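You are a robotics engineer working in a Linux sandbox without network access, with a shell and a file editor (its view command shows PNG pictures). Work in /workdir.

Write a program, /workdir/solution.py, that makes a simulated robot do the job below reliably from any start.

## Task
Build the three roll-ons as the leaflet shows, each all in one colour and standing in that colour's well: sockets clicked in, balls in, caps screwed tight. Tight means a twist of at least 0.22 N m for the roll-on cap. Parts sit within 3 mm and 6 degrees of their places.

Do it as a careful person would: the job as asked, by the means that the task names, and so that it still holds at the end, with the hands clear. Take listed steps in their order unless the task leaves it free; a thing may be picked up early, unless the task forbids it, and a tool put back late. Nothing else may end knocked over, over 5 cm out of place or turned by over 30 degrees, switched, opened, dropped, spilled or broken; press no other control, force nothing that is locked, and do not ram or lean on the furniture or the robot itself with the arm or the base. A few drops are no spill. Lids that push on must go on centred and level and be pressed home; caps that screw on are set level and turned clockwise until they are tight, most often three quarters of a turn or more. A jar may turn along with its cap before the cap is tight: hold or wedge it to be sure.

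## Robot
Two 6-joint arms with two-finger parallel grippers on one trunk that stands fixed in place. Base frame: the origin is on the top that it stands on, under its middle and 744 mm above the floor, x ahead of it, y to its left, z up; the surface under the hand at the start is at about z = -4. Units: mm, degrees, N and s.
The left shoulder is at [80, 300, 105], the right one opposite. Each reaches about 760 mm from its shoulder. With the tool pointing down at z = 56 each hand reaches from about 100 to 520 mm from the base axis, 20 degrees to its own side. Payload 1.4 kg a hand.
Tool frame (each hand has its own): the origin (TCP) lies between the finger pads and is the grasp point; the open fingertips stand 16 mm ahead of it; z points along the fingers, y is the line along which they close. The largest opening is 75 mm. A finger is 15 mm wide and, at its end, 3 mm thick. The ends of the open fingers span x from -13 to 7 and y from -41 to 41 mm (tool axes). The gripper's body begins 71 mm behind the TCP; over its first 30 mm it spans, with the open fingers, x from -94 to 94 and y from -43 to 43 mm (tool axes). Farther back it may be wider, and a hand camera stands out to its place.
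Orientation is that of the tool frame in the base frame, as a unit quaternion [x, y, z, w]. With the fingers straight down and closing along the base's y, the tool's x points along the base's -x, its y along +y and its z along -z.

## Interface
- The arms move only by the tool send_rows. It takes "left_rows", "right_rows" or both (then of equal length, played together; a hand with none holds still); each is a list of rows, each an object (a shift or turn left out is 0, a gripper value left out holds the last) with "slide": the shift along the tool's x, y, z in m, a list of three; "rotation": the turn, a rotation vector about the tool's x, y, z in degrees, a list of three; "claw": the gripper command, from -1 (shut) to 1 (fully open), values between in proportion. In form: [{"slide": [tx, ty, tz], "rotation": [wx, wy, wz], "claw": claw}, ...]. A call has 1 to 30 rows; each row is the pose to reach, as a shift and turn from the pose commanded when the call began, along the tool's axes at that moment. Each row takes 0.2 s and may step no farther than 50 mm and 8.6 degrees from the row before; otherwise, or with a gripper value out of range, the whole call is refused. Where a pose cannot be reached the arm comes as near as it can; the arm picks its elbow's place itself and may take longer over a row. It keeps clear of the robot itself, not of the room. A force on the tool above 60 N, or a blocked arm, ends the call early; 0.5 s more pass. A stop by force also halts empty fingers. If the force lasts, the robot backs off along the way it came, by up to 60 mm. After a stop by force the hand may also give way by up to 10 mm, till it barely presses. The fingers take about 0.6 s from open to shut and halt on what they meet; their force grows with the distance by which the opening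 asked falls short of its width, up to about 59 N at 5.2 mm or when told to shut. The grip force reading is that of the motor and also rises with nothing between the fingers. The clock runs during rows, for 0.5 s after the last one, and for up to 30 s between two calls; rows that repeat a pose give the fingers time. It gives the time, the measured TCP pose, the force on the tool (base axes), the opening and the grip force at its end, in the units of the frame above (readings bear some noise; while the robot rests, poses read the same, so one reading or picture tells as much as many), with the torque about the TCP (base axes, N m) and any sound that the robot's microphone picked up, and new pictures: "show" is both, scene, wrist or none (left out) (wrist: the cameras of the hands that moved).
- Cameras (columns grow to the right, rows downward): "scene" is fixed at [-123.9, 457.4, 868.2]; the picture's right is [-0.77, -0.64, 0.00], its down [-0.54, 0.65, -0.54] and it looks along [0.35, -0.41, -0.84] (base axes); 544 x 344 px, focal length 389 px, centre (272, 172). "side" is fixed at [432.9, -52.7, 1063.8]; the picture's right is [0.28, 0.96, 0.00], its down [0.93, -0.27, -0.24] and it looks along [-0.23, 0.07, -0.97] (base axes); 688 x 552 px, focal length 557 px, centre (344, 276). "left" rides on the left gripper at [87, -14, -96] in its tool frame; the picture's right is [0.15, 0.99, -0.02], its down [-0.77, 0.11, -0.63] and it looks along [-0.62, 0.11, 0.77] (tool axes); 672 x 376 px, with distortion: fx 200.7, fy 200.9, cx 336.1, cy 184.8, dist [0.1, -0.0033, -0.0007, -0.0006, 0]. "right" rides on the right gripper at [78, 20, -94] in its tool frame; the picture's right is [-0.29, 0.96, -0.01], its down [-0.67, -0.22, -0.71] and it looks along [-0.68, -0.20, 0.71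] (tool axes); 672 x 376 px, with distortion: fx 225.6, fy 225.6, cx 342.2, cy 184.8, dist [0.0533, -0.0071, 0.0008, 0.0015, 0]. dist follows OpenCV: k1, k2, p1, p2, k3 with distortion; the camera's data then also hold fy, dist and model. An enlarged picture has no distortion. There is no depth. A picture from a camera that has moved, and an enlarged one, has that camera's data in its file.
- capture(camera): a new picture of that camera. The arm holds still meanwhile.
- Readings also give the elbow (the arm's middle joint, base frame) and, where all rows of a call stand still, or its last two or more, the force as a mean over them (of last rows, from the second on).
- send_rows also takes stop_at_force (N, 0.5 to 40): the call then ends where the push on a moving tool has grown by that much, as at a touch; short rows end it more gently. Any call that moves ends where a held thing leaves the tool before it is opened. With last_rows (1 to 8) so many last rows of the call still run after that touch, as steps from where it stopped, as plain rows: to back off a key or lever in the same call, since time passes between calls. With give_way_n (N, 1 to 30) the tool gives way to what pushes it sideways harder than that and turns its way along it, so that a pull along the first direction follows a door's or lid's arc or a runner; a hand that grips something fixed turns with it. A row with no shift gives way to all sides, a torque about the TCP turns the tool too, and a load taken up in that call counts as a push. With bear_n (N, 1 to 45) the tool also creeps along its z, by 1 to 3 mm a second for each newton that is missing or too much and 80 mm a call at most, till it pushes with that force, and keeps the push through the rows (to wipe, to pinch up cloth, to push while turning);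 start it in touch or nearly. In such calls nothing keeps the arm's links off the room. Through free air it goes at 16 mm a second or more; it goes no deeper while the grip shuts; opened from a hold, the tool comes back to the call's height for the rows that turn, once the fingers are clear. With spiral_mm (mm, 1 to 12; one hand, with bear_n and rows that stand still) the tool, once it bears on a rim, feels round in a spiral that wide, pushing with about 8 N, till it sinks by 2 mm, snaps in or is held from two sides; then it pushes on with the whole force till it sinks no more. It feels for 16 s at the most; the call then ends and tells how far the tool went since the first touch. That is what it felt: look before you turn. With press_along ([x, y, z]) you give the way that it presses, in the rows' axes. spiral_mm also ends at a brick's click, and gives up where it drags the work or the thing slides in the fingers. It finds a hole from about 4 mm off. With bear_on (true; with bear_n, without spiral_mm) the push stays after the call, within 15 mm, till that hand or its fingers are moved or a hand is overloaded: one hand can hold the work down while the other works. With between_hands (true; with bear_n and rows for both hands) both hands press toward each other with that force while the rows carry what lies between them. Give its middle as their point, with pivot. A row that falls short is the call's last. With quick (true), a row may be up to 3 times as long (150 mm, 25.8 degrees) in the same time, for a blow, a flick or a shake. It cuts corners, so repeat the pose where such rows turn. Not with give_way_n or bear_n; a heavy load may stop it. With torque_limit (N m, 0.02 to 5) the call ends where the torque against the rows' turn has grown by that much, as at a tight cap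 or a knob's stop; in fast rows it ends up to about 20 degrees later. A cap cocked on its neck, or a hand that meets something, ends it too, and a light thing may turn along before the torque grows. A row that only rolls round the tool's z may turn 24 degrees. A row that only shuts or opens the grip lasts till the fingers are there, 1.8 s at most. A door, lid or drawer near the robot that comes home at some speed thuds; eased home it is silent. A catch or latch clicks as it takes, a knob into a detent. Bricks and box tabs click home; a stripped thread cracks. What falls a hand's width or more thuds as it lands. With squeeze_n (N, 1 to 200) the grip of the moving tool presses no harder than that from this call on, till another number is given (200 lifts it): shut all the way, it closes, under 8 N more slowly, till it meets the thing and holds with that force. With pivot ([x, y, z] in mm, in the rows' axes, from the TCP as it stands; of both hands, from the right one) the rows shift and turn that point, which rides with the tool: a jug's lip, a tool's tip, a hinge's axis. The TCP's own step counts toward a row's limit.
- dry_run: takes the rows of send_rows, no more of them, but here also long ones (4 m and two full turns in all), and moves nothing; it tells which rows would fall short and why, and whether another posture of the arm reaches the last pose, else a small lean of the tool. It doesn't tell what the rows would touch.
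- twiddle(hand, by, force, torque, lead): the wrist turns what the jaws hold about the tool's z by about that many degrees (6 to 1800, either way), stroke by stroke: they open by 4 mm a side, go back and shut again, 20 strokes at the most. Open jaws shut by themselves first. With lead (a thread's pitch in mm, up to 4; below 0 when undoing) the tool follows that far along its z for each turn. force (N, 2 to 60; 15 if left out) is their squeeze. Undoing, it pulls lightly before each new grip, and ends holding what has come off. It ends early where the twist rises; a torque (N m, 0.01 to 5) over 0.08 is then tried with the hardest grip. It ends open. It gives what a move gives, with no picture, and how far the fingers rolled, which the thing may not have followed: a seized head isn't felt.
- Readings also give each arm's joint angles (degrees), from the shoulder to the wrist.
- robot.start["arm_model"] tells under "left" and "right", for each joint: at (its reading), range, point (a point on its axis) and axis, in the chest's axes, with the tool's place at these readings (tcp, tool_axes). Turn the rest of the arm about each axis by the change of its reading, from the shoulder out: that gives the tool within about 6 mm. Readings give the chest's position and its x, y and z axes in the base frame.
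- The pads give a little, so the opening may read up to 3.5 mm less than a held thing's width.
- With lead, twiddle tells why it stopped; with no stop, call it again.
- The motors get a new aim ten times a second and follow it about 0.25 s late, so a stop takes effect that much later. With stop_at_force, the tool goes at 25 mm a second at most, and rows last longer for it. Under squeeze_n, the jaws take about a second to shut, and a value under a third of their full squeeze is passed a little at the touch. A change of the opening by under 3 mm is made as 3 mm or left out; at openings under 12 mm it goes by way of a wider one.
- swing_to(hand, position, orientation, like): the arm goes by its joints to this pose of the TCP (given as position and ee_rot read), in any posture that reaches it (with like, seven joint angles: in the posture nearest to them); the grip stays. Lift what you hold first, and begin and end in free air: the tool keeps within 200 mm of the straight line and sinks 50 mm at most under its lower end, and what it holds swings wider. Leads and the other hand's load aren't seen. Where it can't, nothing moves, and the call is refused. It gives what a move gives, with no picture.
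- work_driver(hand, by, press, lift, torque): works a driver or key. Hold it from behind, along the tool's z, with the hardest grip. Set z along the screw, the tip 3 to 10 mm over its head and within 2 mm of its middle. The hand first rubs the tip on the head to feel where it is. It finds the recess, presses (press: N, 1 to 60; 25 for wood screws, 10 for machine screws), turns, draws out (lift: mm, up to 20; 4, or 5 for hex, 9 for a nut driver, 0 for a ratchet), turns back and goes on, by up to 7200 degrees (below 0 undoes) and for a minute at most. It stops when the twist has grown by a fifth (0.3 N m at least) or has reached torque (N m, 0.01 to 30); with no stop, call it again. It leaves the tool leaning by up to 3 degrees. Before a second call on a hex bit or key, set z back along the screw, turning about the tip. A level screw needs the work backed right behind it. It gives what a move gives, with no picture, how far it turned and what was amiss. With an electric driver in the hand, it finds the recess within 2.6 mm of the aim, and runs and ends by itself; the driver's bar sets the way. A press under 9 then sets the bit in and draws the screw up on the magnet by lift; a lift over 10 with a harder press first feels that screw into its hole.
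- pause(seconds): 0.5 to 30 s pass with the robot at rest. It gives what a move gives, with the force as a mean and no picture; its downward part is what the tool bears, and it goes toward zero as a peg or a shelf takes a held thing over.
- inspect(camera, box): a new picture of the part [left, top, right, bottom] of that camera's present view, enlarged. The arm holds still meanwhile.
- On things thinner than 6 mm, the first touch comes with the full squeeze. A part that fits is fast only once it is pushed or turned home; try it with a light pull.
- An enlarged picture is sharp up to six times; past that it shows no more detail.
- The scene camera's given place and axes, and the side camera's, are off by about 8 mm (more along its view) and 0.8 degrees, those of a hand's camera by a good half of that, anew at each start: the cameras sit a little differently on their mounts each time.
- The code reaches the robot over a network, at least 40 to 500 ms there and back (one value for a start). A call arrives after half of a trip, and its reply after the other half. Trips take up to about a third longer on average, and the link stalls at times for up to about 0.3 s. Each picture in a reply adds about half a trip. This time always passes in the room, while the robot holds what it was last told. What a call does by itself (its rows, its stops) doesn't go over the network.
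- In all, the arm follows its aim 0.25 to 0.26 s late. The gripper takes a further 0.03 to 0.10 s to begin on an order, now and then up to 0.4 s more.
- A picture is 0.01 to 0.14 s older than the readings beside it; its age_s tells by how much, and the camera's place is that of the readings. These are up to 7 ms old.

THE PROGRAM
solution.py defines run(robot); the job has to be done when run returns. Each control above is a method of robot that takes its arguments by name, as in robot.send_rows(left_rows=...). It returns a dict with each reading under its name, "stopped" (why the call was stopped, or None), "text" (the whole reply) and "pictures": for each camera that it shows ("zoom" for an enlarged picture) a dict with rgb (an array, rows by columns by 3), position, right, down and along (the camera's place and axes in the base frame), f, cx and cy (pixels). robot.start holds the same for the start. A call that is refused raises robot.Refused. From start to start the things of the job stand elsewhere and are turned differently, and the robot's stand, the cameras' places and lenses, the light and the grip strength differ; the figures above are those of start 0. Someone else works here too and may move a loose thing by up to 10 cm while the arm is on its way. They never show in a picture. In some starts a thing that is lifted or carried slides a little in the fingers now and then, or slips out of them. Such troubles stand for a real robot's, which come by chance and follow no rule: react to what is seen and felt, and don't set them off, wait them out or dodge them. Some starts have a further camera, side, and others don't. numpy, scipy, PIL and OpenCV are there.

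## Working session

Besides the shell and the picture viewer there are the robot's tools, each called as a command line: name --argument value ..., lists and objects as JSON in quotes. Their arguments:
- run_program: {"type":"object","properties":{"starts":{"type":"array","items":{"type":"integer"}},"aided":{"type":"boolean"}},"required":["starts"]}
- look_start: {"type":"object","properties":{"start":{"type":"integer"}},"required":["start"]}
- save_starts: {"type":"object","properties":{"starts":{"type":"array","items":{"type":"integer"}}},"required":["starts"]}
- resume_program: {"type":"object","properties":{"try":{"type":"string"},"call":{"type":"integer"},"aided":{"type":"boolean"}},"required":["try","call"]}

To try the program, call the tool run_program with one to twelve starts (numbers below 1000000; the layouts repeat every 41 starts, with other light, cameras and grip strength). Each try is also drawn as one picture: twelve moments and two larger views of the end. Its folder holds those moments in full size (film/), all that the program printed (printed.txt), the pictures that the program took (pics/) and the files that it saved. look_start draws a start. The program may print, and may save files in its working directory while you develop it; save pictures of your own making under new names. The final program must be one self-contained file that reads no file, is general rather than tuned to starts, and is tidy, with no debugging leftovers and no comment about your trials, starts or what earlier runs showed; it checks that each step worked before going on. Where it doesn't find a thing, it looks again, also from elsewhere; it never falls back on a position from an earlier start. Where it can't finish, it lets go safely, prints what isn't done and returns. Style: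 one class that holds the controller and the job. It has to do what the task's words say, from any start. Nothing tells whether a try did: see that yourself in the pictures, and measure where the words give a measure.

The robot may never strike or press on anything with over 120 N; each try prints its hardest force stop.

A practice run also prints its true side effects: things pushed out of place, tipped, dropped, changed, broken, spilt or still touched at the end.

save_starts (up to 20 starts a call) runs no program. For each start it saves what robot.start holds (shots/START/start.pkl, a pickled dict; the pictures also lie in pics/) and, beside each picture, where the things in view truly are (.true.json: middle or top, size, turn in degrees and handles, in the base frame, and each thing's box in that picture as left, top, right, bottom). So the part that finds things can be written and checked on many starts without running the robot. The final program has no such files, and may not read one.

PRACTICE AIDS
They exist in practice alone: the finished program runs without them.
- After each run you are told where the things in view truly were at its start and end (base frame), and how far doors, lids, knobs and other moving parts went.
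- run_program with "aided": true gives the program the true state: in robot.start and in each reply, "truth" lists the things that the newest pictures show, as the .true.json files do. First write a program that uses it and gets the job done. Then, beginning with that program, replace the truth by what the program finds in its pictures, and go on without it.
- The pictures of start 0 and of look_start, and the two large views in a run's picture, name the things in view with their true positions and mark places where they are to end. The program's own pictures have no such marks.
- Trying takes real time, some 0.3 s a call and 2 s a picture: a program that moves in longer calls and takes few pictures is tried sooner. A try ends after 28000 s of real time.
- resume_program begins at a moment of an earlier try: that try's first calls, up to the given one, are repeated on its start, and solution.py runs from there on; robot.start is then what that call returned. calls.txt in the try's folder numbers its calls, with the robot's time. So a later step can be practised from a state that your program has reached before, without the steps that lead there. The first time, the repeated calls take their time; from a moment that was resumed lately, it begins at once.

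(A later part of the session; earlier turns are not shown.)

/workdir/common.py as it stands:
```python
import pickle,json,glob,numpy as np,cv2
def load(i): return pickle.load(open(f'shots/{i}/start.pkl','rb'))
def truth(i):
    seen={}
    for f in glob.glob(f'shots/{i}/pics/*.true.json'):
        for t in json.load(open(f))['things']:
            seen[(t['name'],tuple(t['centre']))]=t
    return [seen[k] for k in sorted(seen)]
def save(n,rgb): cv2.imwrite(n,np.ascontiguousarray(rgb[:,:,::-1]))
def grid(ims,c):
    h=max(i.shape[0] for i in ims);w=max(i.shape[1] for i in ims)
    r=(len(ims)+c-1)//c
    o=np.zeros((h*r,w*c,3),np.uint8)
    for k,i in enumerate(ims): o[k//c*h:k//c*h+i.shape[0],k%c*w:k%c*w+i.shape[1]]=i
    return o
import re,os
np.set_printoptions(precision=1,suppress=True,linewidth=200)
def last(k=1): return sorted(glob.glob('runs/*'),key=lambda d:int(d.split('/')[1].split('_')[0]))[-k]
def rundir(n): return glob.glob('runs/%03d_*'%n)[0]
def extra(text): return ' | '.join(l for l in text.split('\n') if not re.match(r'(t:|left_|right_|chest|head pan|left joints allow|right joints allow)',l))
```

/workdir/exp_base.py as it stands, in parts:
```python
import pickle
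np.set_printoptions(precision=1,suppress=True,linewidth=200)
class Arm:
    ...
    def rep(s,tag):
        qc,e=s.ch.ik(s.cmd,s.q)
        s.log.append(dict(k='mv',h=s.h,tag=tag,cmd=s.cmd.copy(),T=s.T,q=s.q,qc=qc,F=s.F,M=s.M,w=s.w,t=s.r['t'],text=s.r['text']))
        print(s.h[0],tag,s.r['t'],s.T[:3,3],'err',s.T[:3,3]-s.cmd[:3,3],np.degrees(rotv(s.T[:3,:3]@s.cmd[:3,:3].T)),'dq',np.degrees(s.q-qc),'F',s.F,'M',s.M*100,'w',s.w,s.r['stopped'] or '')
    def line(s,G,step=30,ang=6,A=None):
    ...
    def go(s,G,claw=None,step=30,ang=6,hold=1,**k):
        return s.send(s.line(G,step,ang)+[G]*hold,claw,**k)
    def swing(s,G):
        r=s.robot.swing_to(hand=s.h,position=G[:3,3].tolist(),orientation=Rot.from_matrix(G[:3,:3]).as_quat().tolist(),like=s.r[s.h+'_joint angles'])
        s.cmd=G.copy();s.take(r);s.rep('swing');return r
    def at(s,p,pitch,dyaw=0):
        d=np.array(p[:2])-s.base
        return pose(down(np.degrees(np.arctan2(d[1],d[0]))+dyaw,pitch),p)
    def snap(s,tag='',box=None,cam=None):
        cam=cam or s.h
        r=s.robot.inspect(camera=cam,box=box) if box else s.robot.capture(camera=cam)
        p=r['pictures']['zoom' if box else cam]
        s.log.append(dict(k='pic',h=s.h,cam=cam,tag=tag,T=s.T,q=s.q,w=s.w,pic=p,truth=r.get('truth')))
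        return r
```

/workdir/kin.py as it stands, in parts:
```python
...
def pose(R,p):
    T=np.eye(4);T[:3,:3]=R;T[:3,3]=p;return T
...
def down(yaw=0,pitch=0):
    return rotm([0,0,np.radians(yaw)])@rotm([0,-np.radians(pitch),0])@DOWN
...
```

View /workdir/tmp/a.png

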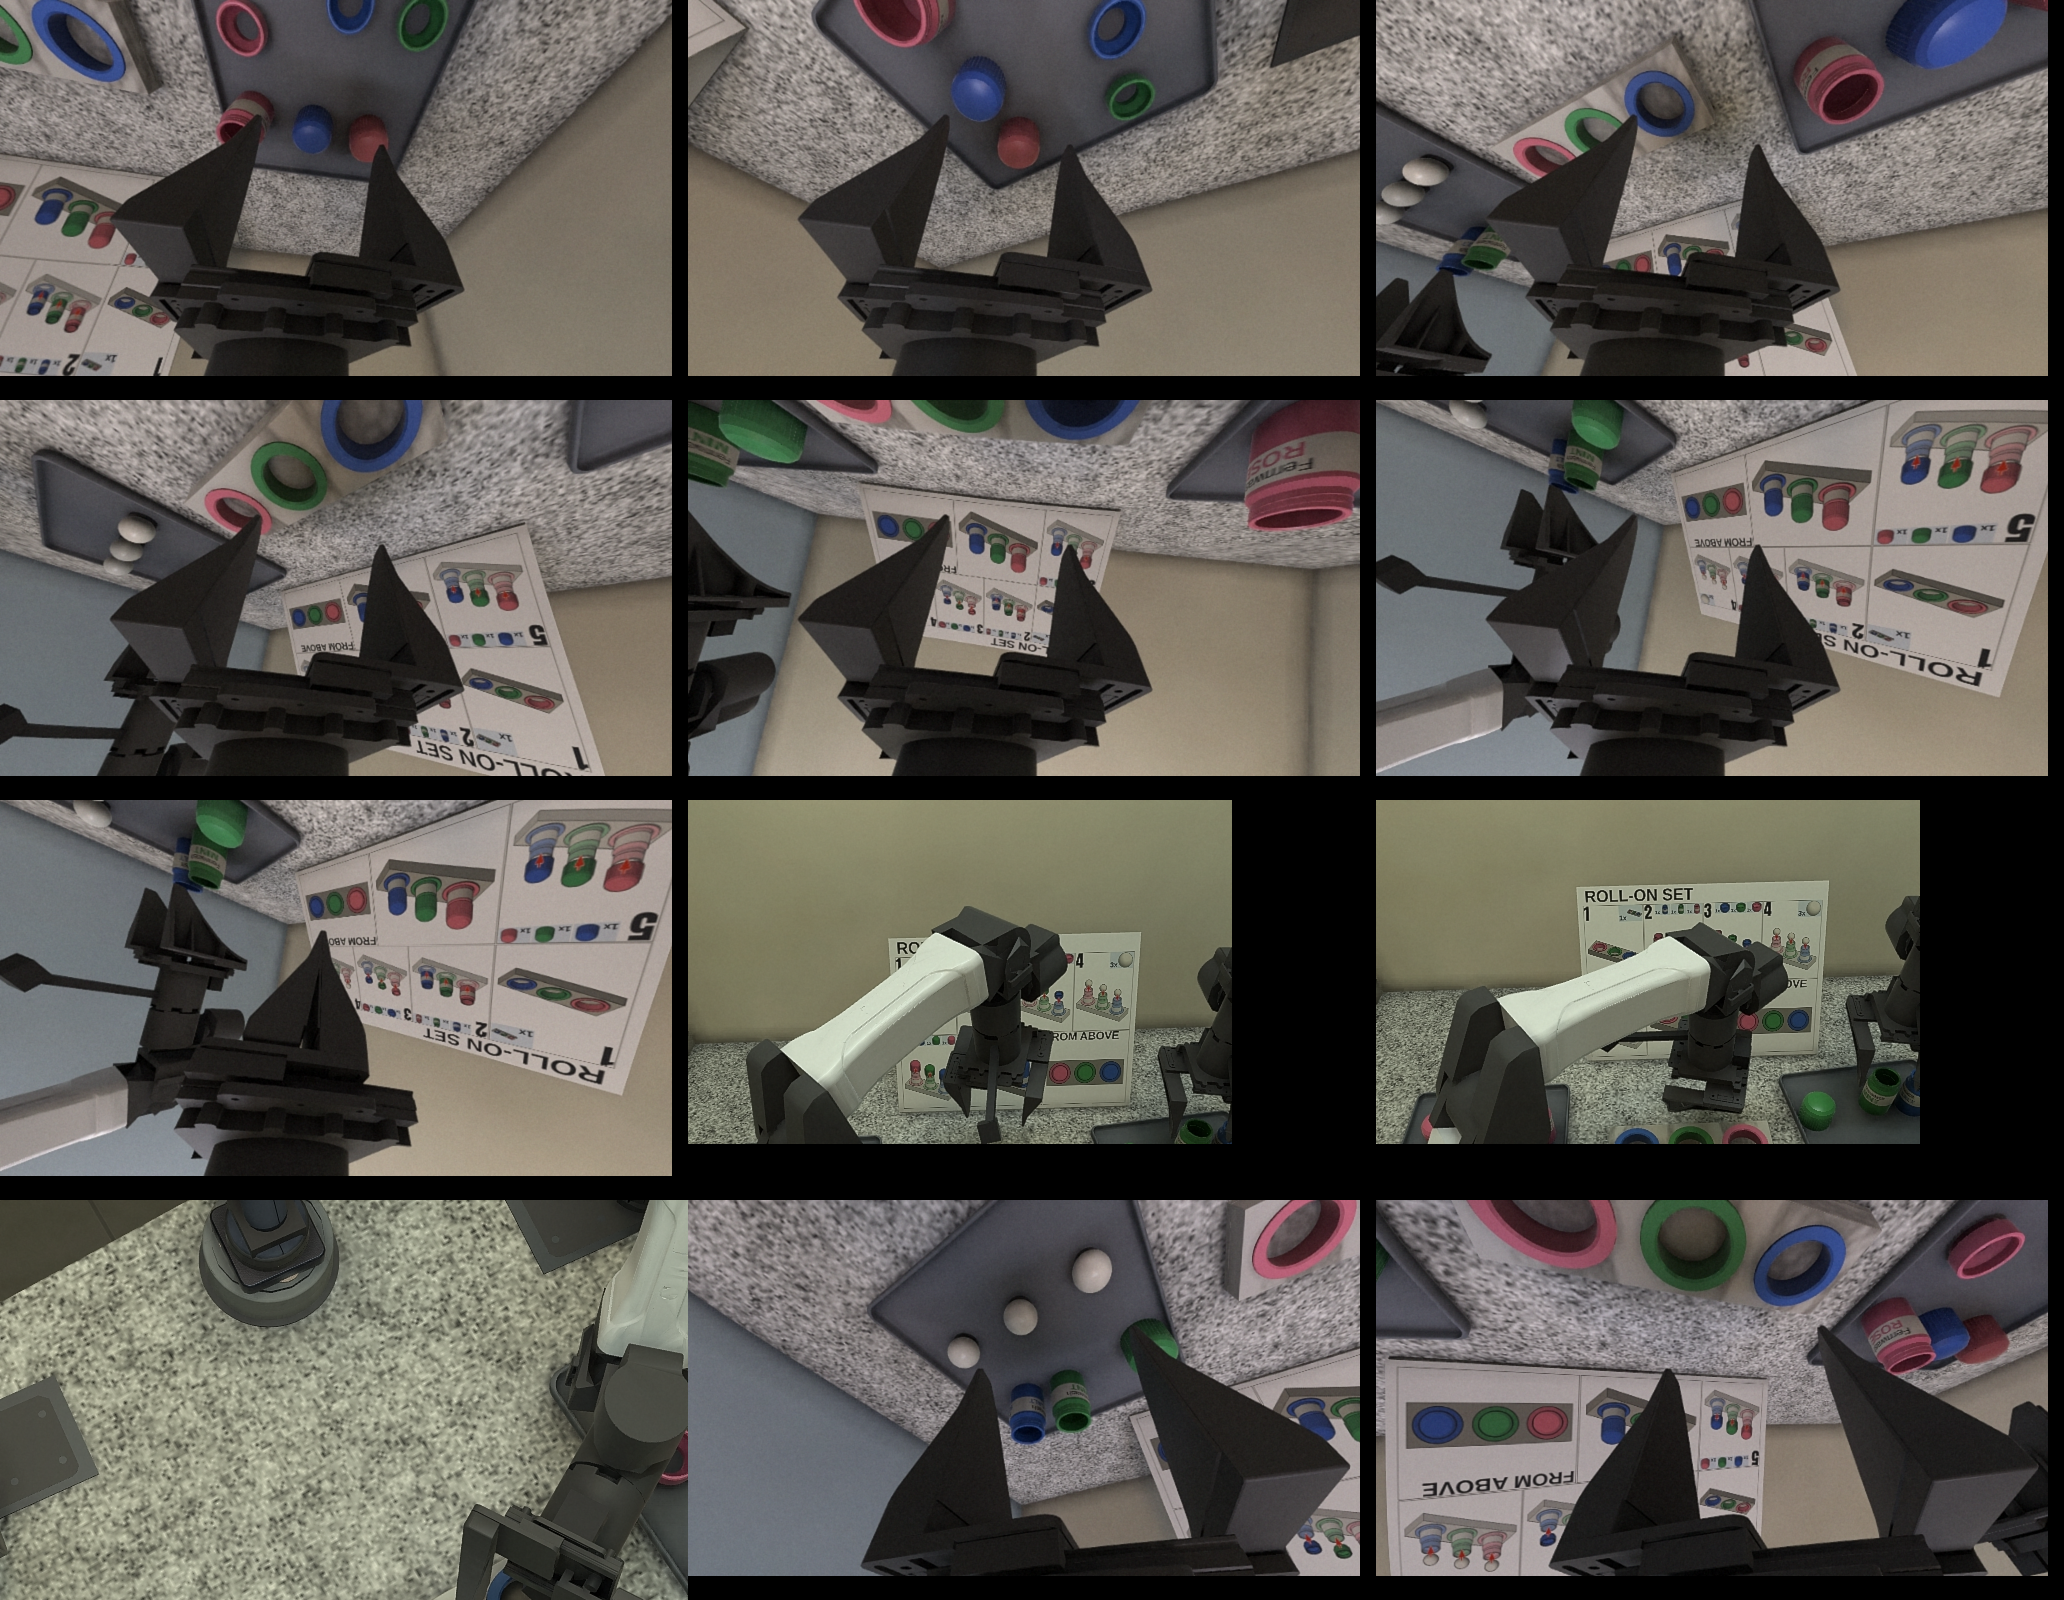

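```bash
cd /workdir; cat >> exp_base.py <<'E'
def proj(p,X):
    R=np.array([p['right'],p['down'],p['along']]);c=(np.atleast_2d(X)-p['position'])@R.T
    x=c[:,:2]/c[:,2:]
    if 'dist' in p:
        k1,k2,p1,p2,k3=p['dist'];r2=(x**2).sum(1,keepdims=True);a,b=x[:,:1],x[:,1:]
        x=x*(1+k1*r2+k2*r2**2)+np.c_[2*p1*a*b+p2*(r2+2*a*a),p1*(r2+2*b*b)+2*p2*a*b]
    return x*[p['f'],p.get('fy',p['f'])]+[p['cx'],p['cy']]
def boxof(p,c,r):
    u=proj(p,np.array(c)+r*np.vstack([np.eye(3),-np.eye(3)]));H,W=p['rgb'].shape[:2]
    return [int(max(0,u[:,0].min())),int(max(0,u[:,1].min())),int(min(W,u[:,0].max())),int(min(H,u[:,1].max()))]
E
cat > e2.py <<'E'
def run(robot):
    log=[]
    try:
        a=Arm(robot,'left',log);b=Arm(robot,'right',log)
        def view(a,c,r,tag):
            p=a.snap(tag)['pictures'][a.h]
            try:a.snap(tag+'z',box=boxof(p,c,r))
            except robot.Refused as e: print(e)
        a.swing(a.at([280,300,160],0));b.swing(b.at([280,-300,160],0))
        view(a,[276,207,15],32,'socket');view(b,[312,-259,20],30,'ball')
        a.go(a.at([300,110,150],10));view(a,[363,214,38],50,'bottle')
        a.go(pose(down(45,20),[290,130,110]));view(a,[363,214,38],50,'bottle')
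        a.go(pose(down(45,45),[320,170,75]));view(a,[363,214,38],50,'bottle')
        a.go(pose(down(45,45),[320,170,55]));view(a,[363,214,38],50,'bottle')
        a.go(pose(down(45,45),[290,130,75]));
        a.go(pose(down(30,35),[255,190,75]));view(a,[276,207,15],32,'socket')
        a.go(pose(down(45,48),[320,170,110]));view(a,[363,214,38],50,'bottle')
        a.go(a.at([363,214,125],0));view(a,[363,214,48],45,'bottle')
        a.go(a.at([335,62,90],0));view(a,[335,62,25],50,'well')
        a.go(a.at([280,200,160],0))
        b.go(b.at([416,-220,110],0));view(b,[416,-220,27],42,'cap')
        b.go(pose(down(-15,40),[385,-200,110]));view(b,[416,-220,27],42,'cap')
        b.go(pose(down(-25,46),[375,-200,55]));view(b,[416,-220,27],42,'cap')
        b.go(pose(down(-15,40),[385,-200,130]))
        b.go(pose(down(90,48),[262,90,130]))
        b.go(pose(down(90,48),[250,120,60]));view(b,[276,207,15],32,'socket')
        view(b,[341,-21,15],50,'holder')
        for cam in ('scene','side'):
            b.snap('g',box=boxof(robot.start['pictures'][cam],b.T[:3,3]-b.T[:3,2]*80+b.T[:3,0]*30,130),cam=cam)
            a.snap('g',box=boxof(robot.start['pictures'][cam],a.T[:3,3]-a.T[:3,2]*80+a.T[:3,0]*30,130),cam=cam)
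    finally:
        pickle.dump(log,open('log.pkl','wb'))
E
sed -i "s/^        print(s.h\[0\],tag,s.r/        if VERB: print(s.h[0],tag,s.r/; s/^import pickle/import pickle\nVERB=False/" exp_base.py
cat kin.py exp_base.py e2.py > solution.py
```

```text
(no output)
```

run_program --starts '[5]' --aided true

```text
start 5: the program ran to its end; ended at 60 s after 52 calls; force stops 0; side effects: none; picture: runs/005_start5/film.png
truly, at the start (base frame, mm): marble holder middle [341.0, -21.0, 13.0], turned 95.0 degrees; roll-on bottle middle [363.0, 214.0, 38.0], turned -3.0 degrees; roller ball middle [312.0, -259.0, 20.0], turned 29.0 degrees; roll-on bottle middle [449.0, -322.0, 38.0], turned -147.0 degrees; roller ball middle [327.0, -335.0, 20.0], turned -22.0 degrees; roll-on bottle middle [449.0, -381.0, 38.0], turned -178.0 degrees; roller ball middle [342.0, -411.0, 20.0], turned -71.0 degrees; ball socket middle [276.0, 207.0, 15.0], turned -83.0 degrees; roll-on cap middle [353.0, 364.0, 27.0], turned 103.0 degrees; ball socket middle [227.0, 366.0, 15.0], turned 126.0 degrees; roll-on cap middle [416.0, -220.0, 27.0], turned 14.0 degrees; ball socket middle [230.0, 300.0, 15.0], turned -88.0 degrees; roll-on cap middle [360.0, 291.0, 27.0], turned -96.0 degrees; parts tray middle [384.0, -324.0, 6.0], turned -79.0 degrees; parts tray middle [307.0, 293.0, 6.0], turned -83.0 degrees; roll-on set leaflet middle [641.0, -36.0, 131.0], turned -85.0 degrees
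truly, at the end (base frame, mm): marble holder middle [341.0, -21.0, 13.0], turned 95.0 degrees; roll-on bottle middle [363.0, 214.0, 38.0], turned -3.0 degrees; roller ball middle [312.0, -259.0, 20.0], turned 29.0 degrees; roll-on bottle middle [449.0, -322.0, 38.0], turned -147.0 degrees; roller ball middle [327.0, -335.0, 20.0], turned -22.0 degrees; roll-on bottle middle [449.0, -381.0, 38.0], turned -178.0 degrees; roller ball middle [342.0, -411.0, 20.0], turned -71.0 degrees; ball socket middle [276.0, 207.0, 15.0], turned -83.0 degrees; roll-on cap middle [353.0, 364.0, 27.0], turned 103.0 degrees; ball socket middle [227.0, 366.0, 15.0], turned 126.0 degrees; roll-on cap middle [416.0, -220.0, 27.0], turned 14.0 degrees; ball socket middle [230.0, 300.0, 15.0], turned -88.0 degrees; roll-on cap middle [360.0, 291.0, 27.0], turned -96.0 degrees; parts tray middle [307.0, 293.0, 6.0], turned -83.0 degrees; roll-on set leaflet middle [641.0, -36.0, 131.0], turned -85.0 degrees
```

```bash
cd /workdir; python3 -c "
from common import *
L=pickle.load(open(last()+'/log.pkl','rb'))
for e in L:
    if e['k']=='mv' and extra(e['text']): print(e['t'],e['tag'],extra(e['text']))
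P=[e for e in L if e['k']=='pic' and (e['tag'][-1] in 'zg')]
print([(i,e['cam'][0],e['tag']) for i,e in enumerate(P)][:24])
save('tmp/a.png',grid([cv2.resize(e['pic']['rgb'][::-1,::-1][:,100:-100],(472,376)) for e in P],5))
"
```

```text
[(0, 'l', 'socketz'), (1, 'r', 'ballz'), (2, 'l', 'bottlez'), (3, 'l', 'bottlez'), (4, 'l', 'bottlez'), (5, 'l', 'bottlez'), (6, 'l', 'socketz'), (7, 'l', 'bottlez'), (8, 'l', 'bottlez'), (9, 'l', 'wellz'), (10, 'r', 'capz'), (11, 'r', 'capz'), (12, 'r', 'capz'), (13, 'r', 'socketz'), (14, 'r', 'holderz'), (15, 's', 'g'), (16, 's', 'g'), (17, 's', 'g'), (18, 's', 'g')]
```

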